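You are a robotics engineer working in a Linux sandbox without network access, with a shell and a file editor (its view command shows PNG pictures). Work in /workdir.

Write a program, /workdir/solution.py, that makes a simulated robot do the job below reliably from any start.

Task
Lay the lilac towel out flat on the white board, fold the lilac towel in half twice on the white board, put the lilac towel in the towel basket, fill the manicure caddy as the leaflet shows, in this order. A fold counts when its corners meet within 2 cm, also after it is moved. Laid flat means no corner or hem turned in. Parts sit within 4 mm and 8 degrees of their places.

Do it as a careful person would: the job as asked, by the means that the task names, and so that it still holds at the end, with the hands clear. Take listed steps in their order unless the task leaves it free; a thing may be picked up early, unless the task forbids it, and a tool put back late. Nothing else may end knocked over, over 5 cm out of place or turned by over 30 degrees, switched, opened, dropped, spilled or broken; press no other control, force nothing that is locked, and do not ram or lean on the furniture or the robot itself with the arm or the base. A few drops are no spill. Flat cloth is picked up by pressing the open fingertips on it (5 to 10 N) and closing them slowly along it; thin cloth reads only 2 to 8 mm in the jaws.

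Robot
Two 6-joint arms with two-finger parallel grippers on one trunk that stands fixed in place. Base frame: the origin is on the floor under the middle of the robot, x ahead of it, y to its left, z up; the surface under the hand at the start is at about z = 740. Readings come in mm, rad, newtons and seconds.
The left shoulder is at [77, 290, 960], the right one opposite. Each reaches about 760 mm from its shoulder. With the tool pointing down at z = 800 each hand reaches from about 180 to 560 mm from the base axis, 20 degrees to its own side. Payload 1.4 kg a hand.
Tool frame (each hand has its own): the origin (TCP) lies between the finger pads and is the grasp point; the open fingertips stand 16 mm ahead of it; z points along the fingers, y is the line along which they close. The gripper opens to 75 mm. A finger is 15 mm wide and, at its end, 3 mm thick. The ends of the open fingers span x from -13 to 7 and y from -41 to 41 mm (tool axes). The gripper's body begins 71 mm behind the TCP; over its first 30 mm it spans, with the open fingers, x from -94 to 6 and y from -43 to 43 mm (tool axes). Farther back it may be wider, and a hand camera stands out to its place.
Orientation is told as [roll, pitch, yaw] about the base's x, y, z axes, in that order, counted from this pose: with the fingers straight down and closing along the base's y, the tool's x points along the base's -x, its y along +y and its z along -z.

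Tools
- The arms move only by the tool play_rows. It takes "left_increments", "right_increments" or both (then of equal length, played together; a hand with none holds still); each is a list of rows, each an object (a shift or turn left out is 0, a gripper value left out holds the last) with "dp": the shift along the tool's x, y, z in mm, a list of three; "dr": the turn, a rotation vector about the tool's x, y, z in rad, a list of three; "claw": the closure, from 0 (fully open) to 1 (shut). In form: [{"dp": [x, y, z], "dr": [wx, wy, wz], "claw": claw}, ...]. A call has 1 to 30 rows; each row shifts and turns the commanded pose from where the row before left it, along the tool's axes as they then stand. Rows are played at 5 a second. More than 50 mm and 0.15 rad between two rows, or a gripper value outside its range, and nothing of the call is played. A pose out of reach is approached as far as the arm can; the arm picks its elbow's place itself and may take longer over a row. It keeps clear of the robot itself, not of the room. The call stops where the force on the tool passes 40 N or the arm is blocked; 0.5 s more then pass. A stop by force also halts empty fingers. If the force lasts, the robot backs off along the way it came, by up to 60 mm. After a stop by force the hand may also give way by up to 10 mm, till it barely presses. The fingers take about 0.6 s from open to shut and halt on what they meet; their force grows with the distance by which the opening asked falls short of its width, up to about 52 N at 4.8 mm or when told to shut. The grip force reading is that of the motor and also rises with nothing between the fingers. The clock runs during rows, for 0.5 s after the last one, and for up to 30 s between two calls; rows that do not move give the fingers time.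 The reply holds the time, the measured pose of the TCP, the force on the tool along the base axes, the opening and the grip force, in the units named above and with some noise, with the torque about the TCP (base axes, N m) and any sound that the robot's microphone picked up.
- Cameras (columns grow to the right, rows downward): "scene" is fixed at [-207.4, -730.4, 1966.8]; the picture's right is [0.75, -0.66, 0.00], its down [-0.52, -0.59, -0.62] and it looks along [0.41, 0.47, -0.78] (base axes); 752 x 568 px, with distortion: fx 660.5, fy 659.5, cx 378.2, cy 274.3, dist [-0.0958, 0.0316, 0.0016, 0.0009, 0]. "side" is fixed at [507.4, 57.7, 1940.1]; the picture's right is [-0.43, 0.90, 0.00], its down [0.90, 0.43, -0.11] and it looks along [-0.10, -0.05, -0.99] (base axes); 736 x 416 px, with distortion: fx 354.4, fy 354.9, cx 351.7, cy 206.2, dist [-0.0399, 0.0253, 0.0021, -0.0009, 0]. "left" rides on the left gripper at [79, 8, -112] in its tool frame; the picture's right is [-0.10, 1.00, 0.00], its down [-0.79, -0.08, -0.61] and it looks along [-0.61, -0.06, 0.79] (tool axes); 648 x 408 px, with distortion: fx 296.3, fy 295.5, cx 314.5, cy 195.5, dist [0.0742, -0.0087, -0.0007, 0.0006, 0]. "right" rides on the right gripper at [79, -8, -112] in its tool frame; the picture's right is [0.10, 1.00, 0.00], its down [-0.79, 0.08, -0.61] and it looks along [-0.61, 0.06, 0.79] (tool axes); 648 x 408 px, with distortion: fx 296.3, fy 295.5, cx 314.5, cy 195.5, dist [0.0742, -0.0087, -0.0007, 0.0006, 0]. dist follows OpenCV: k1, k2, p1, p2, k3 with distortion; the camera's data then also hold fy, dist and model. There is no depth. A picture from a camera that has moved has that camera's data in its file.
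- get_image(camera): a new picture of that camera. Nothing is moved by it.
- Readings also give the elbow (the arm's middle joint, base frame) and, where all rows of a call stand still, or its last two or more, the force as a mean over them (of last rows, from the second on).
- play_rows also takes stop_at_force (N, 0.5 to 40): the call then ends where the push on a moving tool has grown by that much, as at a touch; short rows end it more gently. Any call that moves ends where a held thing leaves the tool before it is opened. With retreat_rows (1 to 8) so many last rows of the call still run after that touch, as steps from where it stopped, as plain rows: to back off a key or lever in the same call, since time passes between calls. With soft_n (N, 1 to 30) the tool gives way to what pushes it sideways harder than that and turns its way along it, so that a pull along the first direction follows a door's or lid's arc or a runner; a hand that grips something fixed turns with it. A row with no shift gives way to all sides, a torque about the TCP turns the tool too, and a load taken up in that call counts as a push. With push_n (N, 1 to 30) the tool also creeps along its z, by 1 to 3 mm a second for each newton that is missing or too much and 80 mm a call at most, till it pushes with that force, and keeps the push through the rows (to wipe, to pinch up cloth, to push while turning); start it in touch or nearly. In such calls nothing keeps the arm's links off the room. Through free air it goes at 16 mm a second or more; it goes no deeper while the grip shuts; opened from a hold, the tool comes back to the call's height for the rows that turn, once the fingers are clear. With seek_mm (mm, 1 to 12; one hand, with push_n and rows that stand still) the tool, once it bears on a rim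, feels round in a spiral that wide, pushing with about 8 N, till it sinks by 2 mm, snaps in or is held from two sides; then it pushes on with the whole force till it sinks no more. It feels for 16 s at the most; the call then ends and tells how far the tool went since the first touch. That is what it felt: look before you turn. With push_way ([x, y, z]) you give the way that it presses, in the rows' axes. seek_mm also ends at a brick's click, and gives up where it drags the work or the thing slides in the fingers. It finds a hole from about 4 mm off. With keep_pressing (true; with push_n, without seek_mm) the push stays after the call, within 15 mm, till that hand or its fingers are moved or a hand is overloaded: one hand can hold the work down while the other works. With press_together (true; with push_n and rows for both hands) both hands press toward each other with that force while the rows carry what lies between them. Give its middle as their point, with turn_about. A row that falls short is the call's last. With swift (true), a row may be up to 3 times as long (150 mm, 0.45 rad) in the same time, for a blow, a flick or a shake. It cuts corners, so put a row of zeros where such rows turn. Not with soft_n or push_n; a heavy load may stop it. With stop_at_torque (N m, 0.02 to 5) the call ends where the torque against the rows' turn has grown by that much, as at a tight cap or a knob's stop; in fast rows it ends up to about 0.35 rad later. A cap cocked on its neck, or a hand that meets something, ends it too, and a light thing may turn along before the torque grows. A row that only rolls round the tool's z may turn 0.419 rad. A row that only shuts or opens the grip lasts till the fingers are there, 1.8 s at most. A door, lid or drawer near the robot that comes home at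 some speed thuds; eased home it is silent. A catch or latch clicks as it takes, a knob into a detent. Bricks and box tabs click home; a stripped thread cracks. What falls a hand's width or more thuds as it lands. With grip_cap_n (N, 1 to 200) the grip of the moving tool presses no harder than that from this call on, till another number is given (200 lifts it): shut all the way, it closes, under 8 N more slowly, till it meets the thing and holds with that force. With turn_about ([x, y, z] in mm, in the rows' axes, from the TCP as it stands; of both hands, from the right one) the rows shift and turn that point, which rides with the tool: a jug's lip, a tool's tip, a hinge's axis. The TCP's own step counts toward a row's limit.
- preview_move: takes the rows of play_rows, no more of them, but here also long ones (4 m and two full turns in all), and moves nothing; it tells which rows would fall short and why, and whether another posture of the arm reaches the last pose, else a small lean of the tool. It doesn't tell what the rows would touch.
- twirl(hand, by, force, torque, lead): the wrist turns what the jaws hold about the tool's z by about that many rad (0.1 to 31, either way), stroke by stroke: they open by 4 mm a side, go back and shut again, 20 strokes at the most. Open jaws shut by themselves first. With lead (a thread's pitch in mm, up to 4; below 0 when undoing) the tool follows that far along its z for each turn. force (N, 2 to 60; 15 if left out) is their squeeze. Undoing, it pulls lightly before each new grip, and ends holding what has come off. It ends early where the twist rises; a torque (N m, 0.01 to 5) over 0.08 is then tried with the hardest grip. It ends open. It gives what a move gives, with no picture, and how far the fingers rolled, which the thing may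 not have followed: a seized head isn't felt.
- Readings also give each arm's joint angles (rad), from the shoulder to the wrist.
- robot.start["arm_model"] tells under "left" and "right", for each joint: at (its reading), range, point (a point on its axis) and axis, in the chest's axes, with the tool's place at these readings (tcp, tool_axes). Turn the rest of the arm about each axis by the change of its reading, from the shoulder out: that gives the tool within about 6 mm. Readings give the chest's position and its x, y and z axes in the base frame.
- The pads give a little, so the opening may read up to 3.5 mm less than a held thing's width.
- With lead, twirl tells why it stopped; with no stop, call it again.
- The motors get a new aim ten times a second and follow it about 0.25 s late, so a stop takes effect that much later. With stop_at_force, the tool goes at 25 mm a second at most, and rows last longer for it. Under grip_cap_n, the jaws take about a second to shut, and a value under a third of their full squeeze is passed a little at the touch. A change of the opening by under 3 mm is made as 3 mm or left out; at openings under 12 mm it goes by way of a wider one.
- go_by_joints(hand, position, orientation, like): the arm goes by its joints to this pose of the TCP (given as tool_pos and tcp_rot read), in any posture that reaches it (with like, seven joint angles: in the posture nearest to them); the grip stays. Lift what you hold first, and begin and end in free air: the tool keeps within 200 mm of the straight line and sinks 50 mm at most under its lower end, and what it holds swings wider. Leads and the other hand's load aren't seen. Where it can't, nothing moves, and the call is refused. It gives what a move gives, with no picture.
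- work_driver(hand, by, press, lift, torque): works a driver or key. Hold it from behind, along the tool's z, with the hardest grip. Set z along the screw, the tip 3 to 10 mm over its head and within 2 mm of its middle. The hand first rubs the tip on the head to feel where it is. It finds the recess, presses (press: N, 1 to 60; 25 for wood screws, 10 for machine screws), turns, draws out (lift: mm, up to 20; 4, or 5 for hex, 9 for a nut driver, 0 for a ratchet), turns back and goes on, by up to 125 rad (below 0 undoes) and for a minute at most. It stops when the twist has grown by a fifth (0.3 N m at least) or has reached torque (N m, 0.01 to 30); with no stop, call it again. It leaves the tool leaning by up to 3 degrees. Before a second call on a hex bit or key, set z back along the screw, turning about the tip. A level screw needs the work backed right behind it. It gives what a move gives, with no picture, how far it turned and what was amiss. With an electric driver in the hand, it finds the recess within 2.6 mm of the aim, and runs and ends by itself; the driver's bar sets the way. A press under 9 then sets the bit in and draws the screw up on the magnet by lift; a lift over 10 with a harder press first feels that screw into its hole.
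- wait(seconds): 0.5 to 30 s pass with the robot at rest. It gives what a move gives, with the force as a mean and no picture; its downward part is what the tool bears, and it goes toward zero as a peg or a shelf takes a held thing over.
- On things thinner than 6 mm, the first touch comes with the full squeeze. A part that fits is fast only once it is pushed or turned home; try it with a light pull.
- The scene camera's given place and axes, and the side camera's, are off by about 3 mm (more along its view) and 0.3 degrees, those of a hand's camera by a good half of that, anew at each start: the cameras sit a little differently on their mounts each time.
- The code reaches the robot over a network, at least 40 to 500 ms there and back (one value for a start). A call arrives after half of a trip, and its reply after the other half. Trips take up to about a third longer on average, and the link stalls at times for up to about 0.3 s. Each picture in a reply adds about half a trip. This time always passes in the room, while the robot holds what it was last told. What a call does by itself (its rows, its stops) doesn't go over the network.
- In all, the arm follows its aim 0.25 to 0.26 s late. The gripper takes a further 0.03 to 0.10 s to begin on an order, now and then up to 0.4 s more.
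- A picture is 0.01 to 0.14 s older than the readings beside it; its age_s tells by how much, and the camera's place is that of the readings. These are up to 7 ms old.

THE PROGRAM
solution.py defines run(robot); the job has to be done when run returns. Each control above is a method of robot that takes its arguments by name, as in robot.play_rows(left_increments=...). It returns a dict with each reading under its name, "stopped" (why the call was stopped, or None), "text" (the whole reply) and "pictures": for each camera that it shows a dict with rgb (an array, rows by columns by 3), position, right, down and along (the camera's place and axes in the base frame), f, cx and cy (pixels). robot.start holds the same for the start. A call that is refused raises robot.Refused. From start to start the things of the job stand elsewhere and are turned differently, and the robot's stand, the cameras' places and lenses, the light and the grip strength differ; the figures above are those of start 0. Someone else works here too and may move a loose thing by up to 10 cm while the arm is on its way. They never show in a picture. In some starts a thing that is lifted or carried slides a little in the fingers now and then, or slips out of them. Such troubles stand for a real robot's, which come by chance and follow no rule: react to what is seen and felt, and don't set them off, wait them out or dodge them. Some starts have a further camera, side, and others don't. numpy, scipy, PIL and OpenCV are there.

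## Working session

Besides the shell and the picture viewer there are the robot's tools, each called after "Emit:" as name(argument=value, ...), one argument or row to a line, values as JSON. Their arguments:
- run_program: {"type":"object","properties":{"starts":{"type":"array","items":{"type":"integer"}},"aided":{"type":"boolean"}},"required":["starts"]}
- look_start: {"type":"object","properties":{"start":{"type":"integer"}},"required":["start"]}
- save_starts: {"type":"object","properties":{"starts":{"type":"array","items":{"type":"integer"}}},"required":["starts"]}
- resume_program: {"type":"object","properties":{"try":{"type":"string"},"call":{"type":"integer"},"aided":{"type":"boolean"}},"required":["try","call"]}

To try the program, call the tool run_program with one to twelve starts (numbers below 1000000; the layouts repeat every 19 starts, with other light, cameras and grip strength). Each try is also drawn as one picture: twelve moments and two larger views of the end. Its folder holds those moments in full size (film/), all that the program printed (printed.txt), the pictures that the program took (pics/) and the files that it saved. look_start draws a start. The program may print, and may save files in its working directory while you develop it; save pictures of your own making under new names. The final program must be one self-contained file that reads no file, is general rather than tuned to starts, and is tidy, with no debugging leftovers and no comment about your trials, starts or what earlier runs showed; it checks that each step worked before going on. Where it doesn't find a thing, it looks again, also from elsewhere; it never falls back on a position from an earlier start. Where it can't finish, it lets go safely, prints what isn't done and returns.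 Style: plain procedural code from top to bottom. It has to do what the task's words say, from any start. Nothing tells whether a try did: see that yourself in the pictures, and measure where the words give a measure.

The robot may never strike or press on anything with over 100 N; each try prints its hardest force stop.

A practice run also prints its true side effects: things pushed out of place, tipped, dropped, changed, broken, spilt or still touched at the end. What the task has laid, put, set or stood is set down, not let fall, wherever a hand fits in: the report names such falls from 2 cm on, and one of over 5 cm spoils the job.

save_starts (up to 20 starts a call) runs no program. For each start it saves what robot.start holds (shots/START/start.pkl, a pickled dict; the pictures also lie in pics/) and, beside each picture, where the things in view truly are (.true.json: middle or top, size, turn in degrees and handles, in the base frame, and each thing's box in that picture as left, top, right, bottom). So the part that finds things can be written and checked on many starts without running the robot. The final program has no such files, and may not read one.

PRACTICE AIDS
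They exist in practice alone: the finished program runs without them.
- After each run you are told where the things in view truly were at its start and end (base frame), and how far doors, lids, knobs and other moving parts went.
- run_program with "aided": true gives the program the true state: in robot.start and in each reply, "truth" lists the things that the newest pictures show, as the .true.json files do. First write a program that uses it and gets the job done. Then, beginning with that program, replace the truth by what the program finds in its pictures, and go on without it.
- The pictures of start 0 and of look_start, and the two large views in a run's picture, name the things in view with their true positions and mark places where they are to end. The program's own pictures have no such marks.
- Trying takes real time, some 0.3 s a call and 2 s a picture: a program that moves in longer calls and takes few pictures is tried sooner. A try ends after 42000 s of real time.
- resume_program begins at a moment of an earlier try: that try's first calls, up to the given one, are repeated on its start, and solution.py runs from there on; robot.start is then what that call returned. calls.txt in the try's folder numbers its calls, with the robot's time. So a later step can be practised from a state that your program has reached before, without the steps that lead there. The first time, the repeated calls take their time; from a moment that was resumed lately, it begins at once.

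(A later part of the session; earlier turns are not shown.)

```bash
cd /workdir; cat src/64_fold.py src/90_run.py
```

```text
# ---------------------------------------------------------------- folding the towel and putting it away

# In the second fold the inner ply runs ahead of the outer one, so the first fold sets it back: (short of the far hem, inward).
PLY_SETBACK = {"left": (2.0, 9.0), "right": (-2.0, -4.0)}

# The fingertips' way, in the basket's axes, from where the folded towel hangs over its far end to where it lies.
LAYING_IN = ((25, -8, 240), (85, -8, 175), (42, -9, 126), (-20, -12, 64), (-49, -13, 40), (-49, -13, 18))


def arc(begin, end, axes, shares):
    """Spots on the arch over which a hem is carried from begin to just above end."""
    rise = 0.4 * norm((end - begin)[:2]) * np.interp(shares, (0, 0.25, 0.5, 0.8, 1), (0, 0.68, 1, 0.55, 0.1))
    return [(begin + share * (end - begin) + up * UP, axes) for share, up in zip(shares, rise)]


def fold_over(st, targets, offsets, pulls, height, sides=None):
    """Carry the pinched hems over to where they meet the target corners, as the cameras find those.

    offsets lead from each target to the fingertips' last place; pulls first draw the whole towel along.
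    Where the target's sides are given, the free hand looks for it.
    """
    grips = dict(st.grips)
    begins = {hand: grip.tip + at_height(pulls[hand], 0) for hand, grip in grips.items()}
    targets = {hand: targets[hand] + pulls[hand] for hand in grips}

    def arcs(*shares):
        return {hand: arc(begins[hand], at_height(targets[hand] + offsets[hand], BOARD_Z + height), grip.axes, shares)
                for hand, grip in grips.items()}

    if not carry(st, {hand: [(begins[hand] + at_height(15 * grip.inward, 50), grip.axes)] + arcs(0.3, 0.5)[hand]
                      for hand, grip in grips.items()}, 14):
        return False
    for within, shares in ((45, (0.8, 0.95)), (20, (1.0,))):
        for hand in grips:
            view = look_at_board(st, hand)
            if sides is None:
                found = corner_near(towel_map(st, view, CLOTH_Z + 3), targets[hand], within)
                if found is not None and unit(view.place - at_height(found, CLOTH_Z))[2] > 0.6:
                    targets[hand] = found
            elif shares[0] < 1:
                targets[hand] = corner_from_above(st, OTHER[hand], targets[hand], sides)
                park(st, [OTHER[hand]])
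        if not carry(st, arcs(*shares), 12):
            return False
    settle(st, {hand: leaning(st, hand, *way[0], round_the_board(st)) for hand, way in arcs(1.0).items()}, 2.0, 2)
    return carry(st, {hand: [(at_height(targets[hand] + offsets[hand], BOARD_Z + height), grip.axes)] for hand, grip in grips.items()}, 8)


def fold_forward(st, corners):
    """Both hands lay the near hem on the far one, where they reach it well."""
    board, grips, hems = pose_of(st, "board"), {}, {}
    if local_to(board, (corners[0, "left"] + corners[1, "left"]) / 2)[1] > 197:
        return False
    for hand in HANDS:
        near, far = corners[0, hand], corners[1, hand]
        hems[hand] = unit(corners[0, OTHER[hand]] - near)
        grips[hand] = plan_pinch(st, hand, near + HEM_INSET * hems[hand], square_to(hems[hand], far - near), HEM_DEPTH, near)
    if None in grips.values():
        return False
    if not pinch(st, grips):
        lay_back(st)
        return True
    far_hem = max(500.0 - board[0], -24.0) + 8
    pull = min(far_hem - np.mean([local_to(board, corners[1, hand])[0] for hand in HANDS]), 0) * heading(board[2])
    offsets = {}
    for hand, grip in grips.items():
        hem = unit(corners[1, OTHER[hand]] - corners[1, hand])
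        short, inward = PLY_SETBACK[hand]
        offsets[hand] = ((grip.tip[:2] - grip.corner) @ hems[hand] + inward) * hem - (HEM_DEPTH + short) * square_to(hem, grip.inward)
    if fold_over(st, {hand: corners[1, hand] for hand in HANDS}, offsets, {hand: pull for hand in HANDS}, 17):
        brush_out(st, grips["left"].inward)
    else:
        lay_back(st)
    return True


def fold_across(st, corners):
    """The left hand lays the left end on the right one."""
    hem = unit(corners[1, "right"] - corners[1, "left"])
    back = square_to(hem, corners[0, "left"] - corners[1, "left"])
    park(st, ["right"])
    corner = corner_from_above(st, "left", corners[1, "left"], np.array([hem, back]))
    grip = plan_pinch(st, "left", corner + 55 * back, hem, 55.0, None, 6.0, 9.0)
    if grip is None:
        return False
    if not pinch(st, {"left": grip}, 9.0, 25.0):
        lay_back(st)
        return True
    offset = (0.5 * (grip.tip[:2] - corner) @ back + 26) * back - 57 * hem
    left, right = local_to(pose_of(st, "board"), np.array([grip.edge, corners[1, "right"]]))[:, 1]
    out_of_reach = norm(corners[1, "right"] + offset - arm_base("left")[:2]) - 530
    pull = -np.clip(max(out_of_reach, -170 - right), 0, BOARD_SIZE[1] / 2 + 35 - left) * hem
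    if fold_over(st, {"left": corners[1, "right"]}, {"left": offset}, {"left": pull}, 30, np.array([-hem, back])):
        let_go(st, ["left"], 45.0, -hem, ((0, 20), (45, 40), (60, 80)))
    else:
        lay_back(st)
    return True


def basket_in(st, view):
    """The basket's pose, or None: its wicker walls are rough and dark from foot to rim."""
    board, walls = pose_of(st, "board"), 1.0
    light = np.log(view.soft.sum(-1))
    for z in (BOARD_Z + 6, BASKET_RIM - 20, BASKET_RIM - 6):
        grid = level_grid(board[:2] - (330, 720), board[:2] + (300, -60), 2.0, z)
        pixels = project(view, grid)
        level = sample(light, pixels)
        rough = cv2.GaussianBlur(np.abs(level - cv2.medianBlur(level, 5)), (0, 0), 1.5)
        dark = np.log(0.5 * st.white.sum()) - cv2.GaussianBlur(level, (0, 0), 1.0)
        walls = np.minimum(walls, in_sight(view, pixels) * np.clip(np.minimum(rough / 0.012, 1 + dark / 0.2), 0, 1))
    fit, pose = best_rectangle(walls, grid, BASKET_SIZE, ((-15, -3, 1), (6, 22, -0.5), (-42, -26, -0.5)), np.radians(np.arange(-90, 90, 3)))
    return pose if fit > 0.33 else None


def basket_points(pose):
    return placed(pose, level_grid((-160, -140), (161, 141), 40, BASKET_RIM).reshape(-1, 3))


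def find_basket(st):
    """Look for the basket to the right of the board."""
    park(st, ["left"])
    views, st.basket = [], None
    for ahead, aside in ((-40, -390), (-40, -390), (60, -480), (-120, -480)):
        views.append(look_over(st, "right", basket_points([*placed(pose_of(st, "board"), [ahead, aside, 0])[:2], 0.0]), views))
        st.basket = basket_in(st, views[-1])
        if st.basket is not None:
            return
    raise GiveUp("the towel basket is not to be seen")


def plan_laying_in(st, grip):
    """Of the two ways round that the towel fits the basket, the handier one: the basket's pose for it, and the tool's axes."""
    options, pitch = [], np.arange(-8, 9) * 0.05
    for pose in (st.basket, st.basket + [0, 0, np.pi]):
        axes = turned(grip, grip.inward, heading(pose[2])) @ turn(1, pitch)
        cost, found = least_costly(st, "right", placed(pose, [-88, -13, BOARD_Z + 10]), axes, np.abs(pitch), [], grip.width, 0.12)
        if found is not None:
            options.append((cost - 0.1 * np.cos(pose[2]), pose, found[1]))
    if not options:
        raise GiveUp("the towel basket is out of reach")
    return min(options, key=lambda item: item[0])[1:]


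def put_away(st, corners):
    """The right hand takes the folded towel by its open end, so that its corners stay together, and lays it in the basket."""
    find_basket(st)
    end = corners[0, "right"] - corners[1, "right"]
    inward = square_to(end, corners[1, "left"] - corners[1, "right"])
    grip = plan_pinch(st, "right", corners[1, "right"] + 45 * unit(end), inward, 44.0, None, 15.0, 9.0, rock=2.0)
    if grip is None:
        return False
    basket, axes = plan_laying_in(st, grip)
    spots = [(placed(basket, [x, y, BOARD_Z + up]), axes) for x, y, up in LAYING_IN]
    if (pinch(st, {"right": grip}, 15.0, 35.0)
            and carry(st, {"right": [(grip.tip + at_height(ahead * inward, up), grip.axes) for ahead, up in ((46, 108), (108, 234))]}, 16)
            and carry(st, {"right": spots[:1]}, 17) and carry(st, {"right": spots[1:]}, 13)):
        unpinch(st, "right", heading(basket[2]), axes)
    else:
        lay_back(st)
    return True


def in_basket(st):
    """Whether the towel lies within the basket, still in its folded shape."""
    views = []
    while len(views) < 3:
        views.append(look_over(st, "right", basket_points(st.basket), views))
        if as_rectangle(st, views[-1], 2, st.basket + [0, 0, np.pi / 2], BASKET_SIZE[::-1] - 8):
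            return True
    return False


def shape_of(st, towel, reached):
    """The towel's stage and corners, or None. Where a fold's outline does not fit, look again from elsewhere."""
    views = [towel.view]
    for hand in ("left", None):
        for stage in range(reached, -1, -1):
            corners = as_rectangle(st, views[-1], stage, pose_of(st, "board"))
            if corners is not None:
                return stage, corners
        if hand and reached > 0:
            edge = outline(towel)[0][::8]
            points = at_height(np.r_[edge + 45 * unit(edge - edge.mean(0)), (edge + edge.mean(0)) / 2], CLOTH_Z)
            hand = "left" if edge[:, 1].mean() > 40 else "right"
            park(st, [OTHER[hand]])
            views.append(look_over(st, hand, points, views, 400.0))
    return None


def tend_towel(st):
    """Look at the towel and take the step that its shape calls for, till it lies folded in the basket."""
    steps, reached = (fold_forward, fold_across, put_away), 0
    for _ in range(40):
        towel = see_towel(st)
        note_white(st, [towel.view])
        stage, corners = shape_of(st, towel, reached) or (None, None)
        try:
            if corners is not None and steps[stage](st, corners):
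                if stage == 2 and in_basket(st):
                    return
                reached, st.rounds, st.widest, st.hints = min(stage + 1, 2), 0, 0.0, []
            else:
                reached = 0
                open_up(st, towel)
        except OutOfReach:
            set_down(st)
    raise GiveUp("the towel does not get flat and folded")


# ---------------------------------------------------------------- the job

def start_state(robot):
    start = robot.start
    st = SimpleNamespace(robot=robot, reply=start, camera={}, aim={}, seen_at={}, adrift={hand: False for hand in HANDS})
    st.bottles, st.in_hand, st.white = leaflet_order(), None, np.array([220.0, 205.0, 185.0])
    st.grips, st.hints, st.missed, st.random = {}, [], np.zeros(2), np.random.default_rng(0)
    st.rounds, st.stale, st.widest, st.basket = 0, 0, 0.0, None
    st.belief = np.zeros(52)
    st.doubt = np.diag(np.r_[ARM_SIGMA, ARM_SIGMA, [100.0, 100.0, 1.0] * 2] ** 2)
    for hand in HANDS:
        place, axes = read_pose(start, hand)
        view = raw_view(hand, start["pictures"][hand] if hand in start.get("pictures", {})
                        else robot.get_image(camera=hand)["pictures"][hand])
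        view.place, view.axes = axes.T @ (view.place - place), axes.T @ view.axes
        st.camera[hand] = view
        st.aim[hand] = st.seen_at[hand] = joints_for(hand, place, axes)
    return st


def let_go_safely(st):
    """Put down whatever the hands hold and take them out of the way."""
    try:
        set_down(st)
        if st.in_hand is not None:
            bottle, plan = st.in_hand
            plan.put = plan.take
            stand_bottle(st, bottle, plan, bottle.foot)
        park(st, HANDS)
    except (GiveUp, st.robot.Refused) as trouble:
        print("The hands could not be cleared:", trouble)


def run(robot):
    st = start_state(robot)
    undone = ["flatten, fold and put away the towel", "fill the manicure caddy"]
    try:
        locate_board(st, [make_view(st, name, picture) for name, picture in robot.start["pictures"].items()])
        for step in (tend_towel, fill_caddy):
            step(st)
            park(st, HANDS)
            undone.pop(0)
        print("The towel lies folded in its basket and the caddy is filled.")
    except (GiveUp, robot.Refused) as trouble:
        print(f"Stopped: {trouble}. Not done: {'; '.join(undone)}.")
        let_go_safely(st)
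```

```bash
cd /workdir; cat src/70_caddy.py
```

```text
# ---------------------------------------------------------------- seeing the caddy and the bottles

CADDY_SIZE = np.array([184.0, 112.0])
CADDY_Z, SOCKET_Z, SOCKET_PLAY = 766.0, 748.0, 1.2
STANDING_Z = 743.0

# Logarithms of red over green, of blue over green and of brightness, against the white board; then their spreads.
TINTS = {"pink": (0.42, 0.13, -0.65, 0.09, 0.09, 0.35), "yellow": (0.25, -0.9, -0.95, 0.08, 0.25, 0.4),
         "green": (-0.1, -0.17, -0.8, 0.09, 0.08, 0.4), "white": (0.04, -0.01, -0.3, 0.05, 0.06, 0.4),
         "red": (0.9, -0.05, -1.3, 0.25, 0.15, 0.4), "plum": (0.36, 0.27, -1.35, 0.12, 0.16, 0.4),
         "blue": (-0.28, 0.14, -0.85, 0.13, 0.08, 0.45), "black": (0.08, -0.06, -1.5, 0.09, 0.11, 0.3),
         "gold": (0.11, -0.41, -0.45, 0.05, 0.06, 0.35), "wood": (0.17, -0.24, -0.5, 0.04, 0.06, 0.35),
         "brown": (0.28, -0.21, -0.9, 0.06, 0.08, 0.35)}


def kind(name, tint, cap_tint, socket, radius, shoulder, neck, cap, height, holds):
    """A bottle: its body has radius up to the shoulder, its cap has the radius cap from the neck up.

    holds are the heights at which the fingers can take it, the best first.
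    """
    return SimpleNamespace(name=name, tint=tint, cap_tint=cap_tint, socket=np.array(socket, float), radius=radius,
                           shoulder=shoulder, neck=neck, cap=cap, height=height, holds=holds, foot=None, placed=False,
                           tiers=((radius, 0, neck - 2), (cap, neck, height)))


def leaflet_order():
    lacquer = (13.5, 35, 40, 7.7, 72, (62,))
    return [kind("remover", "pink", "white", (-60, 26), 20.0, 62, 68, 11.0, 90, (50, 88)),
            kind("cuticle oil", "yellow", "black", (0, 26), 16.0, 46, 52, 8.6, 82, (73,)),
            kind("hand cream", "green", "gold", (60, 26), 23.0, 35, 39, 23.0, 54, (45,)),
            kind("base coat", "white", "white", (-69, -26), *lacquer),
            kind("red lacquer", "red", "black", (-23, -26), *lacquer),
            kind("plum lacquer", "plum", "gold", (23, -26), *lacquer),
            kind("top coat", "blue", "white", (69, -26), *lacquer)]


def ring(count):
    return at_height(heading(np.arange(count) * 2 * np.pi / count), 0.0)


def note_white(st, views):
    """The board's colour in these views, to judge the other colours by."""
    points = placed(pose_of(st, "board"), level_grid(15 - BOARD_SIZE / 2, BOARD_SIZE / 2 - 10, 10, BOARD_Z))
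    colours = np.concatenate([sample(view.soft, project(view, points))[in_sight(view, project(view, points))] for view in views])
    colours = colours[lilac(colours) < 0.05]
    if len(colours) > 60:
        st.white = np.median(colours, 0)


def tints(st, view):
    """For each tint, how likely each pixel is to have it."""
    logs = np.log(view.soft / st.white).astype(np.float32)
    looks = np.stack([logs[..., 0] - logs[..., 1], logs[..., 2] - logs[..., 1], logs.mean(-1)], -1)
    likes = {name: (1 + (((looks - tint[:3]) / tint[3:]) ** 2).sum(-1) / 5) ** -4 for name, tint in TINTS.items()}
    total = sum(likes.values()) + 0.002
    return {name: (like / total).astype(np.float32) for name, like in likes.items()}


def mean_seen(views, layers, points_for):
    """The mean of the views' layers over the points (last but one axis) that each view has in sight."""
    total, count = 0.0, 0.0
    for view, layer in zip(views, layers):
        pixels = project(view, points_for(view))
        values = sample(np.stack([layer * view.free, view.free], -1), pixels)
        total, count = total + values[..., 0].sum(-1), count + values[..., 1].sum(-1)
    return total / (count + 0.15 * len(views) * pixels.shape[-2])


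def bottle_likeness(views, tinted, bottle, feet):
    """How well the colours agree with this bottle standing at each of these places."""
    def about(spots):
        def points_for(view):
            toward = unit((view.place - feet) * [1, 1, 0])[..., None, :]
            return feet[..., None, :] + spots[:, :1] * toward + spots[:, 1:2] * np.cross(UP, toward) + spots[:, 2:] * UP
        return points_for

    def layers(tint):
        return [layer[tint] for layer in tinted]

    size = [bottle.radius, bottle.radius, bottle.shoulder]
    body = np.array([[x, y, z] for x, y in ((0.9, 0), (0.3, 0.7), (0.3, -0.7)) for z in (0.15, 0.5, 0.95)]) * size
    beside = np.array([[0, 1.5, 0.6], [0, -1.5, 0.6], [1.6, 0, 0]]) * size
    cap = np.r_[ring(3) * 0.5 * bottle.cap + bottle.height * UP, [[bottle.cap, 0, (bottle.neck + bottle.height) / 2]]]
    own = mean_seen(views, layers(bottle.tint), about(body)) - mean_seen(views, layers(bottle.tint), about(beside))
    return np.sqrt(np.maximum(own, 0) * (0.1 + mean_seen(views, layers(bottle.cap_tint), about(cap))))


def socket_likeness(views, tinted, bottle, places):
    layers = [layer[bottle.tint] + 0.5 * layer["black"] for layer in tinted]
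    inside, around = [mean_seen(views, layers, lambda view: at_height(places, CADDY_Z)[..., None, :] + ring(6) * radius)
                      for radius in (0.6 * bottle.radius, bottle.radius + 7)]
    return inside - around


def hide_bottle(view, bottle, foot, axis=UP):
    across = unit(np.cross([0, 1.0, 0], axis))
    circle = ring(16) @ np.array([across, np.cross(axis, across), axis])
    for radius, low, top in bottle.tiers:
        points = np.concatenate([foot + circle * (radius + 2) + z * axis for z in (low - 1, top + 2)])
        if ((points - view.place) @ view.axes[:, 2]).min() > 20:
            cv2.fillConvexPoly(view.free, cv2.convexHull(np.int32(project(view, points))), 0)


def without(view, bottles, before=None):
    """The view with these standing bottles left out, or only those of them that are nearer than before."""
    view = SimpleNamespace(**{**vars(view), "free": view.free.copy()})
    for bottle in bottles:
        if bottle.foot is not None and (before is None or norm((bottle.foot - view.place)[:2]) < norm((before - view.place)[:2])):
            hide_bottle(view, bottle, bottle.foot)
    return view


def others_than(st, bottle):
    return [other for other in st.bottles if other is not bottle and other.foot is not None]


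def strongest_steps(view, points, along, outward, reach):
    """Where the colour changes most across a modelled edge: which points have such a place, its pixel, the normal."""
    middle, normals, offsets, lines = edge_profiles(view, points, along, outward, reach)
    colours, free, span = sample(view.soft, lines) + 8.0, in_sight(view, lines), 8
    logs = np.log(colours)
    change = logs[:, span:] - logs[:, :-span]
    rise = norm(change - 0.55 * change.mean(-1, keepdims=True)) * (free[:, span:] & free[:, :-span])
    best = (rise * np.exp(-0.5 * ((offsets[span:] - span / 4) / (1.5 * reach)) ** 2)).argmax(1)
    rows, centre = np.arange(len(points)), len(offsets) // 2
    seen = free[:, centre - 5:centre + 6].all(1)
    blend = (colours * (colours[rows, best + span] - colours[rows, best])[:, None]).sum(-1)
    return seen, seen & (rise[rows, best] > 0.07), middle + step_offset(blend, offsets, best, span)[:, None] * normals, normals


def caddy_edges(bottles):
    """The edge finder for the caddy's outline and the rims of its empty sockets."""
    corners = at_height(rectangle(CADDY_SIZE), CADDY_Z)
    points = [np.linspace(a, b, 26)[1:-1] for a, b in zip(corners, np.roll(corners, -1, 0))]
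    ways = [np.repeat(unit(np.roll(corners, -1, 0) - corners), 24, 0)]
    for bottle in bottles:
        if not bottle.placed:
            points.append(at_height(bottle.socket, CADDY_Z) + ring(24) * (bottle.radius + SOCKET_PLAY))
            ways.append(np.cross(UP, ring(24)))
    points, ways = np.concatenate(points), np.concatenate(ways)

    def find_edges(view, pose, reach):
        along = ways @ turn(2, pose[2]).T
        _, good, found, normals = strongest_steps(view, placed(pose, points), along, np.cross(along, UP), reach)
        return points[good], found[good], normals[good]

    return find_edges


def bottle_outline(view, bottle, foot, axis):
    """Points on the edges of a bottle that face a view, with the edges' ways and their outward sides."""
    eye = view.place - foot
    toward = unit(eye - (eye @ axis) * axis)
    side, edges = np.cross(axis, toward), []
    for radius, low, top in ((bottle.radius, 4, bottle.shoulder - 2), (bottle.cap, bottle.neck + 3, bottle.height - 3)):
        share = radius / max(eye @ toward, 1e-3)
        for sense in (-1, 1) if share < 0.7 else ():
            outward = share * toward + sense * np.sqrt(1 - share ** 2) * side
            edges += [(foot + radius * outward + z * axis, axis, outward) for z in np.linspace(low, top, 8)]
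    for radius, z, facing in ((bottle.radius - 0.3, 1.0, 1), (bottle.cap, bottle.neck, 1), (bottle.cap - 0.4, bottle.height - 0.6, -1)):
        for outward in ring(24) @ np.array([toward, side, axis]):
            if facing * (outward @ eye - radius) > 0.15 * norm(eye):
                edges.append((foot + radius * outward + z * axis, np.cross(axis, outward), outward - facing * axis))
    return [np.array(column) for column in zip(*edges)] if edges else [np.zeros((0, 3))] * 3


def fit_bottle(views, bottle, foot, axis, freedoms, reaches=(8, 4, 2.5), lowest=0.0):
    """Fit a bottle's foot and axis to its edges. freedoms: rows of a likely shift of the foot and of the axis.

    Returns the foot, the axis, and the share of the edges in sight that were found where they should be.
    """
    amounts, start = np.zeros(len(freedoms)), np.r_[foot, axis]
    for reach in reaches:
        foot, axis = (start + amounts @ freedoms).reshape(2, 3)
        misses, slopes, looked = [np.zeros(0)], [np.zeros((0, len(freedoms)))], 0
        for view in views:
            edges = bottle_outline(view, bottle, foot, unit(axis))
            points, along, outward = [column[edges[0][:, 2] > lowest] for column in edges]
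            if len(points):
                seen, good, found, normals = strongest_steps(view, points, along, outward, reach)
                now, heights = project(view, points), (points - foot) @ axis
                moved = project(view, points + 0.01 * (freedoms[:, None, :3] + heights[:, None] * freedoms[:, None, 3:]))
                misses.append(((found - now) * normals).sum(-1)[good])
                slopes.append(((moved - now) * normals).sum(-1).T[good] / 0.01)
                looked += seen.sum()
        miss, slope, change = np.concatenate(misses), np.concatenate(slopes), np.zeros(len(freedoms))
        for scale in (reach, reach / 2, reach / 4, reach / 6):
            weight = 1 / (1 + ((miss - slope @ change) / max(scale, 0.8)) ** 2) ** 2
            change = np.linalg.solve(np.eye(len(freedoms)) + slope.T @ (slope * weight[:, None]), slope.T @ (weight * miss) - amounts)
        amounts += change
    foot, axis = (start + amounts @ freedoms).reshape(2, 3)
    return foot, unit(axis), (np.abs(miss - slope @ change) < 1.3).sum() / max(looked, 20)


def find_bottle(st, views, tinted, bottle, grid, last=None):
    """Where on the grid this bottle stands, and how sure that is. Its last place is tried whatever the colours say."""
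    others = others_than(st, bottle)
    like, best = bottle_likeness(views, tinted, bottle, grid), (0.0, None)
    if last is not None:
        like = np.maximum(like, 0.4 - 0.02 * norm(grid - last))
    for other in others:
        like[norm((grid - other.foot)[..., :2]) < other.radius + bottle.radius - 6] = 0
    for _ in range(40):
        cell = np.unravel_index(like.argmax(), like.shape)
        if 0.7 * like[cell] <= best[0]:
            break
        clear = [without(view, others, grid[cell]) for view in views]
        foot, _, fit = fit_bottle(clear, bottle, grid[cell], UP, np.diag([6.0, 6.0, 2.0, 0, 0, 0])[:3], (5, 3, 2.5))
        best = max(best, (like[cell] * fit ** 2, foot), key=lambda item: item[0])
        like[norm(grid - grid[cell]) < 16] = 0
    return best


def find_caddy(st, views, tinted, grid, yaws):
    """The caddy's pose by its empty sockets and the bottles that stand in the others, and how sure that is."""
    step, best = grid[1, 0, 0] - grid[0, 0, 0], (0.0, None)
    likes = [bottle_likeness(views, tinted, bottle, at_height(grid, SOCKET_Z)) if bottle.placed
             else socket_likeness(views, tinted, bottle, grid) for bottle in st.bottles]
    for yaw in yaws:
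        total = sum(ndimage.shift(like, -placed([0, 0, yaw], at_height(bottle.socket, 0))[:2] / step, order=1)
                    for like, bottle in zip(likes, st.bottles)) / len(likes)
        cell = np.unravel_index(total.argmax(), total.shape)
        best = max(best, (total[cell], np.r_[grid[cell][:2], yaw]), key=lambda item: item[0])
    return best
```

```bash
cd /workdir; cat src/80_fill.py
```

```text
# ---------------------------------------------------------------- filling the caddy, with the left hand

BOTTLE_GRIP_N = 30.0
OVER_BOTTLES_Z = 850.0
ENTRY_TILT = 0.2


def socket_of(st, bottle, z=SOCKET_Z):
    return placed(pose_of(st, "caddy"), at_height(bottle.socket, z))


def caddy_points(st):
    return placed(pose_of(st, "caddy"), level_grid((-100, -65), (101, 66), 32, CADDY_Z + 10).reshape(-1, 3))


def fit_caddy(st, view, least=30):
    """Correct the caddy's pose and the calibration by its edges in this view; the view as corrected, or None."""
    fitted = register(st, view, "caddy", caddy_edges(st.bottles), (9, 5, 3), least)
    for bottle in st.bottles:
        if bottle.placed:
            bottle.foot = socket_of(st, bottle)
    return fitted


def survey_kit(st):
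    """Find the caddy and the bottles that are not in it yet, looking from more sides until all have shown."""
    board = pose_of(st, "board")
    grid = level_grid((150, board[1] + 90), (board[0] + 300, board[1] + 760), 4.0, STANDING_Z)
    loose, views = [(bottle, bottle.foot) for bottle in st.bottles if not bottle.placed], []
    for aside in (0, 0, 0, 90, -90, 160):
        points = placed(board, level_grid((-220, 230 + aside), (201, 561 + aside), 55, 770.0).reshape(-1, 3))
        points = np.concatenate([points] + [last + 30 * ring(6) for _, last in loose if last is not None])
        views.append(look_over(st, "left", points, views, 400.0))
        if len(views) < 3:
            continue
        note_white(st, views)
        tinted = [tints(st, view) for view in views]
        sure, pose = find_caddy(st, views, tinted, grid, np.radians(np.arange(0, 360, 3)))
        if sure < 0.25:
            continue
        set_pose(st, "caddy", pose, 4.0)
        for bottle in st.bottles:
            bottle.foot = socket_of(st, bottle) if bottle.placed else None
        for bottle, last in sorted(loose, key=lambda item: item[0].tint == "white"):
            sure, foot = find_bottle(st, views, tinted, bottle, grid[grid[:, 0, 0] < board[0] + 190], last)
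            bottle.foot = foot if sure > 0.12 else None
        if all(bottle.foot is not None for bottle in st.bottles):
            break
    if all(bottle.foot is None for bottle in st.bottles):
        raise GiveUp("neither the caddy nor its bottles are to be seen")
    fit_caddy(st, without(look_over(st, "left", caddy_points(st), [], 260.0), st.bottles))


def bottle_blocks(st, bottle):
    """What the hand has to keep clear of while it handles this bottle; the leaflet leans back behind them all."""
    things = [block(pose_of(st, "caddy"), CADDY_SIZE, CADDY_Z - 6)]
    for other in others_than(st, bottle):
        things += [block([*other.foot[:2], 0], (0, 0), other.foot[2] + top, radius) for radius, _, top in other.tiers]
    board = pose_of(st, "board")
    return things + [block([*placed(board, [x + 200, 270, 0])[:2], board[2]], (400, 640), top)
                     for x, top in ((235, 800), (265, 900), (295, 1010))]


def grip_costs(st, bottle, foot, hold, width, axes, shifts):
    """What speaks against each of these axes for holding the bottle at foot, with the hand also at these shifts."""
    things, cost = bottle_blocks(st, bottle), 0.0
    place = np.broadcast_to(foot + hold * UP, axes.shape[:-1])
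    for shift in shifts:
        room, gap = reachable(st, "left", place + shift, axes), clearance(place + shift, axes, width, things)
        cost = np.maximum(cost, np.where((room > 0.06) & (gap > 3), 3 * np.maximum(0.3 - room, 0) + np.maximum(16 - gap, 0) / 12, np.inf))
    sight = np.linspace(place + 25 * UP + axes @ st.camera["left"].place, np.broadcast_to(foot + 10 * UP, place.shape), 12, axis=-2)
    hidden = ~past_shelf(sight[..., 0, :], foot)
    for thing in things[1:]:
        hidden |= gap_to(thing, sight, 6.0) < 0
    return cost + 0.4 * hidden


def plan_grip(st, bottle, goal, tilts):
    """How to take the bottle and to bring it to goal with one lean of the hand and one of these tilts; or None."""
    lean, yaw = np.meshgrid(np.arange(-6, 20) * 0.05, np.arange(-24, 25) * 0.1, indexing="ij")
    best = (np.inf, None)
    for rank, hold in enumerate(bottle.holds):
        thick = 2 * (bottle.cap if hold > bottle.neck else bottle.radius)
        wide, narrow = min(thick + 22, 70.0), thick + 14
        take, put = [tool_axes(yaw + azimuth("left", foot), lean) for foot in (bottle.foot, goal)]
        taking = 0.25 * np.abs(yaw) + grip_costs(st, bottle, bottle.foot, hold, wide, take, (0.0, 60 * UP, 15 * UP - 35 * take[..., 2]))
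        standing = 0.25 * np.abs(yaw) + grip_costs(st, bottle, goal, hold, narrow, put, (0.0, 60 * UP))
        for tilt in tilts:
            top = (20 * UP - hold * tilt * heading(yaw + azimuth("left", goal)) @ np.eye(3)[:2],)
            putting = standing + 0.5 * grip_costs(st, bottle, goal, hold, thick, tool_axes(yaw + azimuth("left", goal), lean + tilt), top)
            total = taking.min(1) + putting.min(1) + np.abs(lean[:, 0] - 0.2) + rank + 0.15 * (tilt < 0)
            row = total.argmin()
            plan = SimpleNamespace(hold=hold, thick=thick, wide=wide, narrow=narrow, tilt=tilt,
                                   take=take[row, taking[row].argmin()], put=put[row, putting[row].argmin()])
            best = min(best, (total[row], plan), key=lambda item: item[0])
    return best[1]


def overhead(st, bottle, plan, place, axes):
    """The pose above this one from which the hand, even with the bottle, passes over all the others."""
    tip = at_height(place, OVER_BOTTLES_Z + plan.hold) + axes @ FINGERTIP
    return leaning(st, "left", tip, axes, bottle_blocks(st, bottle), plan.wide)


def swing_over(st, plan, pose, width=None):
    roof = block([0, 0, 0], (3000, 3000), OVER_BOTTLES_Z + plan.hold - 30)
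    return swing_to(st, {"left": pose}, [roof], width and {"left": width}, 35.0)


def holding(st, plan):
    return abs(st.reply["left_grip_width"] - plan.thick) < 4.5


def held_pose(st, plan):
    """The foot and the axis of the bottle in the hand."""
    place, axes = pose_now(st, "left")
    return place + axes @ plan.foot, axes @ plan.axis


def measure_hold(st, bottle, plan, view):
    """See how the bottle sits between the fingers now."""
    foot, axis = view.tool + view.tool_axes @ plan.foot, view.tool_axes @ plan.axis
    closing, still = view.tool_axes[:, 1], np.zeros(3)
    ahead = np.cross(closing, axis)
    freedoms = np.array([np.r_[2.5 * ahead, still], np.r_[3 * axis, still], np.r_[closing, still],
                         0.04 * np.r_[-plan.hold * ahead, ahead], 0.012 * np.r_[-plan.hold * closing, closing]])
    view = without(view, others_than(st, bottle), foot)
    fits = [fit_bottle([view], bottle, foot, axis, freedoms)]
    if fits[0][2] < 0.7:
        for amounts in np.array([[0, slide, 0, swing, 0] for slide in (-4, -2, 0, 2) for swing in (-8, -4, 0, 4, 8)]):
            guess = (np.r_[foot, axis] + amounts @ freedoms).reshape(2, 3)
            found = fit_bottle([view], bottle, guess[0], unit(guess[1]), freedoms)
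            fits.append((*found[:2], found[2] - 0.1))
    foot, axis, fit = max(fits, key=lambda item: item[2])
    if fit > 0.45:
        plan.foot, plan.axis = (foot - view.tool) @ view.tool_axes, axis @ view.tool_axes


def take_bottle(st, bottle, plan, trusting):
    """Pick the bottle up; False if it was not where it had been seen, or did not come along."""
    axes = plan.take
    ready = bottle.foot + (plan.hold + 15) * UP - 35 * axes[:, 2]
    swing_over(st, plan, overhead(st, bottle, plan, ready, axes), plan.wide)
    go(st, {"left": [(ready + 15 * UP, axes), (ready, axes)]}, 22)
    view = look_at_board(st, "left")
    clear = without(view, others_than(st, bottle), bottle.foot)
    near = level_grid(bottle.foot[:2] - 6, bottle.foot[:2] + 7, 3.0, STANDING_Z)
    foot, _, fit = fit_bottle([clear], bottle, bottle.foot, UP, np.diag([2.5, 2.5, 1.5, 0, 0, 0])[:3], (10, 5, 2.5))
    if fit > 0.45 and bottle_likeness([clear], [tints(st, view)], bottle, near).max() > 0.25:
        bottle.foot = foot
    elif not trusting:
        go(st, {"left": [overhead(st, bottle, plan, ready, axes)]}, 25)
        return False
    place = bottle.foot + plan.hold * UP
    go(st, {"left": [(place, axes)]}, 12)
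    settle(st, {"left": (place, axes)}, 2.5, 2)
    play(st, {"left": np.tile(st.aim["left"], (6, 1))}, {"left": 0.0}, grip_cap_n=BOTTLE_GRIP_N)
    now, now_axes = pose_now(st, "left")
    plan.foot, plan.axis = (bottle.foot - now) @ now_axes, UP @ now_axes
    plan.foot[1] = plan.axis[1] = 0.0
    st.in_hand = bottle, plan
    if holding(st, plan):
        go(st, {"left": [(place + 45 * UP, axes), overhead(st, bottle, plan, place, axes)]}, 18)
    if not holding(st, plan):
        release_bottle(st, bottle, plan)
        return False
    return True


def release_bottle(st, bottle, plan):
    set_jaws(st, {"left": plan.narrow}, 3)
    st.in_hand = None
    place, axes = pose_now(st, "left")
    above = overhead(st, bottle, plan, place, axes)
    go(st, {"left": [(place + min(45, max(above[0][2] - place[2], 0)) * UP, axes), above]}, 18)


def carrying_pose(plan, foot, tilt=0.0):
    """The hand's pose that has the bottle's foot here and the bottle upright, or tilted back by so much."""
    axes = rot_of(np.cross(plan.put @ plan.axis, UP) - tilt * plan.put[:, 1]) @ plan.put
    return foot - axes @ plan.foot, axes


def stand_bottle(st, bottle, plan, spot):
    """Stand the bottle on a free spot."""
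    swing_over(st, plan, overhead(st, bottle, plan, *carrying_pose(plan, spot)))
    if holding(st, plan):
        measure_hold(st, bottle, plan, look(st, "left"))
        go(st, {"left": [carrying_pose(plan, spot + 12 * UP)]}, 18)
        go(st, {"left": [carrying_pose(plan, spot - 4 * UP)]}, 5)
    bottle.foot = at_height(held_pose(st, plan)[0], spot[2])
    release_bottle(st, bottle, plan)


def look_with_bottle(st, bottle, plan, least):
    """A picture that corrects the caddy's pose and the hold on the bottle; False if the caddy is not where it was."""
    view = look(st, "left")
    clear = without(view, others_than(st, bottle))
    hide_bottle(clear, bottle, *held_pose(st, plan))
    found = fit_caddy(st, clear, least) is not None
    measure_hold(st, bottle, plan, seat_camera(st, view))
    tinted = [tints(st, view)]
    likes = [bottle_likeness([view], tinted, other, other.foot) if other.placed
             else socket_likeness([clear], tinted, other, socket_of(st, other)) for other in st.bottles]
    return found or np.sort(likes)[-2] > 0.4


def seat_bottle(st, bottle, plan):
    """Bring the bottle into its socket and let go; False if it is not in there.

    The socket is hardly wider than the bottle. Tilted, the foot's low side dips in from some millimetres off;
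    slid against the socket's wall and raised upright, the bottle follows.
    """
    ahead = unit(np.cross(plan.put[:, 1], UP))
    for aside in (0.0, 0.0, 0.0, 2.5, -2.5):
        def entry(toward, up, share):
            foot = socket_of(st, bottle, CADDY_Z + up) - toward * np.sign(plan.tilt) * ahead + aside * plan.put[:, 1]
            return carrying_pose(plan, foot, share * plan.tilt)

        place, axes = carrying_pose(plan, socket_of(st, bottle, OVER_BOTTLES_Z))
        eye = place + axes @ st.camera["left"].place
        back = (eye[2] - CADDY_Z) * np.tan(np.arccos(-axes[2, 2]) + 0.28) - (place - eye) @ ahead
        swing_over(st, plan, overhead(st, bottle, plan, place - np.clip(back, 0, 130) * ahead, axes))
        loosen(st, "caddy", 2.0)
        if not holding(st, plan) or not look_with_bottle(st, bottle, plan, 30):
            return False
        above = overhead(st, bottle, plan, *entry(0, 0, 0))
        go(st, {"left": [above, entry(0, 45, 0), entry(-5, 9 + bottle.radius * ENTRY_TILT, 1)]}, 16)
        hold = plan.foot, plan.axis
        look_with_bottle(st, bottle, plan, 18)
        if not holding(st, plan):
            return False
        if norm(plan.foot - hold[0]) > 5:
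            plan.foot, plan.axis = hold
            go(st, {"left": [entry(0, 45, 0), above]}, 16)
            continue
        settle(st, {"left": entry(-5, 6 + bottle.radius * ENTRY_TILT, 1)}, 2.5, 1)
        go(st, {"left": [entry(-4, -5, 1), entry(8, -7, 1), entry(5, -11, 0.3)]}, 4)
        if held_pose(st, plan)[0][2] < CADDY_Z - 5:
            go(st, {"left": [entry(1, SOCKET_Z - CADDY_Z - 7, 0)]}, 5)
            if held_pose(st, plan)[0][2] < SOCKET_Z + 5:
                release_bottle(st, bottle, plan)
                bottle.placed, bottle.foot = True, socket_of(st, bottle)
                return True
        go(st, {"left": [carrying_pose(plan, at_height(held_pose(st, plan)[0], CADDY_Z + 25)), above]}, 16)
    return False


def in_socket(st, bottle, views):
    """Whether these views show the bottle upright and down in its socket."""
    socket = socket_of(st, bottle)
    clear = [without(view, others_than(st, bottle), socket) for view in views]
    foot, axis, fit = fit_bottle(clear, bottle, socket, UP, np.diag([2.0, 2.0, 5.0, 0.04, 0.04, 0])[:5], lowest=CADDY_Z + 1)
    like = bottle_likeness(clear, [tints(st, view) for view in views], bottle, foot)
    return fit > 0.4 and like > 0.15 and norm((foot - socket)[:2]) < 4 and abs(foot[2] - SOCKET_Z) < 6 and axis[2] > 0.99


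def free_spot(st, bottle):
    """A place on the empty board where the bottle can stand for a new grip."""
    spots = placed(pose_of(st, "board"), level_grid((-130, 0), (131, 151), 25, BOARD_Z).reshape(-1, 3))
    crowded = sum(norm(spots - other.foot) < 90 for other in others_than(st, bottle))
    return spots[(np.abs(norm((spots - arm_base("left"))[:, :2]) - 400) - 0.3 * spots[:, 1] + 500 * crowded).argmin()]


def fill_socket(st, bottle):
    unseen = 0
    for _ in range(7):
        if bottle.foot is None:
            raise GiveUp(f"the {bottle.name} is not seen standing anywhere")
        spot, stood = free_spot(st, bottle), bottle.foot
        plan = plan_grip(st, bottle, socket_of(st, bottle), (ENTRY_TILT, -ENTRY_TILT))
        direct, plan = plan is not None, plan or plan_grip(st, bottle, spot, (0.0,))
        if plan is not None and take_bottle(st, bottle, plan, unseen > 0):
            if direct and seat_bottle(st, bottle, plan):
                return
            if direct:
                spot, plan.put = bottle.foot, plan.take
            stand_bottle(st, bottle, plan, spot)
        survey_kit(st)
        unseen = unseen + 1 if bottle.foot is not None and norm(bottle.foot - stood) < 6 else 0
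    raise GiveUp(f"the {bottle.name} does not get into its socket")


def fill_caddy(st):
    survey_kit(st)
    for _ in range(3):
        for bottle in st.bottles:
            if not bottle.placed:
                fill_socket(st, bottle)
        views = []
        while len(views) < 4:
            view = look_over(st, "left", caddy_points(st), views, 260.0)
            loosen(st, "caddy", 1.5)
            fit_caddy(st, without(view, st.bottles))
            views.append(seat_camera(st, view))
            wrong = [bottle for bottle in st.bottles if not in_socket(st, bottle, views)]
            if len(views) > 1 and not wrong:
                return
        for bottle in wrong:
            bottle.placed = False
        survey_kit(st)
    raise GiveUp("not all bottles are seen in their sockets")
```

```bash
cd /workdir; cat dev/t80.py dev/t81.py dev/t82.py dev/t78.py dev/blind.py
```

```text
from load import *
N={'remover':'remover bottle','cuticle oil':'cuticle oil bottle','hand cream':'hand cream pot','base coat':'base coat bottle','red lacquer':'red lacquer bottle','plum lacquer':'plum lacquer bottle','top coat':'top coat bottle'}
D=[]
for d in sorted(glob.glob('/workdir/runs/0[12]*_start*')):
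    if not os.path.exists(d+'/log.pkl'): continue
    L=pickle.load(open(d+'/log.pkl','rb'))
    if not any(l['tag'].startswith('look_with_bottle') for l in L): continue
    T=Try(d); st=T.st; seq=None
    for i,l in enumerate(L):
        if l['call']=='play_rows' and 'grip_cap_n' in l['kw'] and l['tag'].startswith('take_bottle'):
            name=l['tag'][12:]; b=[b for b in leaflet_order() if b.name==name][0]
            st.belief=l['belief'].copy(); st.seen_at=dict(l['seen_at']); st.reply=l['r']; p,R=pose_now(st,'left')
            t=L[i-2]['truth'][N[name]]; foot=T.mine(i,np.array(t['centre'])-[0,0,b.height/2])
            f=(foot-p)@R; a=UP@R; f[1]=a[1]=0; hold=min(b.holds,key=lambda h:abs(h-(p-foot)[2]))
            seq=dict(d=os.path.basename(d),name=name,foot=f,axis=a,hold=hold,shots=[]); D.append(seq)
        if l['call']=='get_image' and l['tag'].startswith(('look_with_bottle','stand_bottle')) and seq and i in T.file:
            v=T.view(i); t=l['truth'][N[seq['name']]]; c=(T.mine(i,t['centre'])-v.tool)@v.tool_axes
            v.rgb=v.rgb.copy(); del v.soft
            seq['shots'].append(dict(i=i,view=v,centre=c,tilt=t['tilt'],w=st.reply['left_grip_width']))
D=[s for s in D if s['shots']]; print(len(D),sum(len(s['shots']) for s in D),sorted({s['d'][:3] for s in D})); print(t)
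for s in D:
    for h in s['shots']:
        v=h['view']; v.rgb=cv2.imencode('.png',v.rgb[60:300,200:440])[1]; v.free=np.packbits(v.free)
pickle.dump(D,open('/tmp/hold.pkl','wb'))
from load import *
import core
D=pickle.load(open('/tmp/hold.pkl','rb'))
def unpack(h):
    v=SimpleNamespace(**vars(h['view'])); im=np.zeros((408,648,3),np.uint8); im[60:300,200:440]=cv2.imdecode(v.rgb,1); v.rgb=im
    v.free=np.unpackbits(v.free)[:408*648].reshape(408,648); v.soft=cv2.GaussianBlur(im.astype(np.float32),(0,0),0.7)+3.0; return v
def evaluate(measure,show=True):
    R=[]
    for s in D:
        b=[b for b in leaflet_order() if b.name==s['name']][0]; st=SimpleNamespace(bottles=[b])
        plan=SimpleNamespace(hold=s['hold'],foot=s['foot'].copy(),axis=s['axis'].copy(),taken=(s['foot'].copy(),s['axis'].copy()))
        c0=s['foot']+b.height/2*s['axis']
        for h in s['shots']:
            if abs(h['w']-2*(b.cap if s['hold']>b.neck else b.radius))>4.5: continue
            v=unpack(h); F=[]; fb=core.fit_bottle
            def spy(*a,**k): r=fb(*a,**k); F.append(r[2]); return r
            core.fit_bottle=spy; measure(st,b,plan,v); core.fit_bottle=fb
            c=plan.foot+b.height/2*plan.axis; ahead=np.cross([0,1,0],s['axis']); M=np.array([ahead,[0,1,0],s['axis']])
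            eye=(v.place-v.tool)@v.tool_axes-s['foot']; off=np.arctan2(eye@ahead,eye@s['axis'])
            tilt=np.degrees(np.arccos(np.clip((v.tool_axes@plan.axis)[2],-1,1))); tilt0=np.degrees(np.arccos(np.clip((v.tool_axes@s['axis'])[2],-1,1)))
            R.append(dict(s=s,h=h,true=M@(h['centre']-c0),est=M@(c-c0),off=off,fit=F[0],best=max(F),dt=tilt-h['tilt'],dt0=tilt0-h['tilt'],foot=plan.foot.copy(),axis=plan.axis.copy(),b=b))
    return R
def report(R,n=14):
    e=np.array([r['est']-r['true'] for r in R]); t=np.array([r['true'] for r in R]); dt=np.array([r['dt'] for r in R]); dt0=np.array([r['dt0'] for r in R])
    print(len(R),'err med',np.median(e,0),'p90',np.percentile(np.abs(e),90,0),'p99',np.percentile(np.abs(e),99,0),'| none p90',np.percentile(np.abs(t),90,0),'p99',np.percentile(np.abs(t),99,0),'tilt p90 %.1f p99 %.1f none %.1f %.1f'%(*np.percentile(np.abs(dt),(90,99)),*np.percentile(np.abs(dt0),(90,99))))
    for r in sorted(R,key=lambda r:-norm((r['est']-r['true'])*[1,1,.7])-0.4*abs(r['dt']))[:n]: print(r['s']['d'],r['h']['i'],r['s']['name'],'off %.2f fit %.2f %.2f'%(r['off'],r['fit'],r['best']),'true',r['true'],'est',r['est'],'dt %.0f/%.0f'%(r['dt'],r['dt0']))
if __name__=='__main__':
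    R=evaluate(core.measure_hold); report(R)
    off=np.array([r['off'] for r in R]); fit=np.array([r['fit'] for r in R])
    for lo,hi in ((-1,-.4),(-.4,-.25),(-.25,-.1),(-.1,.1),(.1,.25),(.25,.4),(.4,1)):
        m=(off>=lo)&(off<hi); print(lo,hi,m.sum(),np.round(np.percentile(fit[m],(10,50,90)),2).tolist() if m.any() else '')
    print('moved'); 
    for r in sorted(R,key=lambda r:-norm(r['true']))[:12]: print(r['s']['d'],r['h']['i'],r['s']['name'],'off %.2f fit %.2f %.2f'%(r['off'],r['fit'],r['best']),'true',r['true'],'est',r['est'],'dt %.0f/%.0f'%(r['dt'],r['dt0']))
from t81 import *
R=evaluate(lambda st,b,p,v: core.fit_bottle([v],b,v.tool+v.tool_axes@p.foot,v.tool_axes@p.axis,np.zeros((1,6)),(2.5,)))
for s in D:
    r=[r for r in R if r['s'] is s]
    if r and (max(abs(x['true'][2]) for x in r)>4.5 or max(abs(x['dt0']) for x in r)>2.6 or len(r)>3): print(s['d'],s['name'],' | '.join('%d %s t%.0f f%.2f'%(x['h']['i'],np.round(x['true']).astype(int).tolist(),x['dt0'],x['fit']) for x in r[:6]).replace(', ',','))
f=np.array([r['fit'] for r in R]); print(np.percentile(f,(5,25,50,75)).round(2).tolist())
from blind import *
k=sys.argv[1]; B=Blind(f'/workdir/runs/026_start{k}'); t0=float(sys.argv[2]); V=[v for v in B.views() if v.t>t0][:int(sys.argv[3])]; st=B.st
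N={'remover':'remover bottle','cuticle oil':'cuticle oil bottle','hand cream':'hand cream pot','base coat':'base coat bottle','red lacquer':'red lacquer bottle','plum lacquer':'plum lacquer bottle','top coat':'top coat bottle'}
T={t['name']:t for f in glob.glob(f'/workdir/shots/{k}/pics/000_*.true.json') for t in json.load(open(f))['things'] if 'centre' in t}
board=pose_of(st,'board'); grid=level_grid((150, board[1] + 90), (board[0] + 300, board[1] + 760), 4.0, STANDING_Z)
for n in range(3,len(V)+1):
    views=V[:n]; note_white(st,views); tinted=[tints(st,v) for v in views]; print(n,'white',st.white)
    for b in st.bottles: b.foot=None
    for b in sorted(st.bottles,key=lambda b:b.tint=='white'):
        sure,foot=find_bottle(st,views,tinted,b,grid[grid[:,0,0]<board[0]+190]); b.foot=foot if sure>0.12 else None
        true=at_height(T[N[b.name]]['centre'],743); near=level_grid(true[:2]-12,true[:2]+13,3.,743)
        print('  ',b.name,'%.2f'%sure,None if foot is None else (foot-true).round(),'like %.2f'%bottle_likeness(views,tinted,b,near).max())
b=st.bottles[2]
for v in V:
    true=at_height(T[N[b.name]]['centre'],743); tw=unit((v.place-true)*[1,1,0])
    for name,p in (('body',true+23*tw+np.linspace(4,34,6)[:,None]*UP),('cap',true+54*UP+ring(3)*8)):
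        c=sample(v.soft,project(v,p)); l=np.log(c/st.white); print(int(v.t),name,np.median(c,0),np.round(np.median(np.stack([l[:,0]-l[:,1],l[:,2]-l[:,1],l.mean(1)],-1),0),2).tolist())
# views of an unlogged try, rebuilt from its pictures
from load import *
class Blind:
    def __init__(s,d):
        s.d=d; s.k=k=int(d.split('_start')[-1]); s.start=pickle.load(open(f'/workdir/shots/{k}/start.pkl','rb')); s.st=st=start_state(SimpleNamespace(start=s.start))
        files=sorted(glob.glob(d+'/pics/*.png'),key=lambda f:int(os.path.basename(f).split('_')[0])); s.files=[f for f in files if not os.path.basename(f).startswith('000')]
        s.times=[float(l.split()[1]) for l in open(d+'/calls.txt') if 'get_image' in l]
        b=[t for c in ('scene','left','right') for t in json.load(open(f'/workdir/shots/{k}/pics/000_{c}.true.json'))['things'] if t['name']=='white board' and 'centre' in t][0]
        set_pose(st,'board',[*b['centre'][:2],np.radians(b['yaw']+90)],5.0)
        st.reply=dict(s.start)
        for h in HANDS:
            st.reply[h+'_tool_pos']=[290,330*SIDE[h],990]; st.reply[h+'_tcp_rot']=[0,-0.25,0]; st.reply[h+'_grip_width']=0.0
    def views(s):
        st=s.st
        for f,t in zip(s.files,s.times):
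            c=f[:-4].split('_')[-1]
            if c not in HANDS: continue
            p=json.load(open(f[:-4]+'.json')); p['rgb']=cv2.imread(f)[:,:,::-1].copy()
            v=make_view(st,c,p); loosen(st,'board',0.5); r=register(st,v,'board',board_edges,(28,12,5,3),40)
            v=r or v; v.t=t; v.file=f; v.ok=r is not None
            yield v
```

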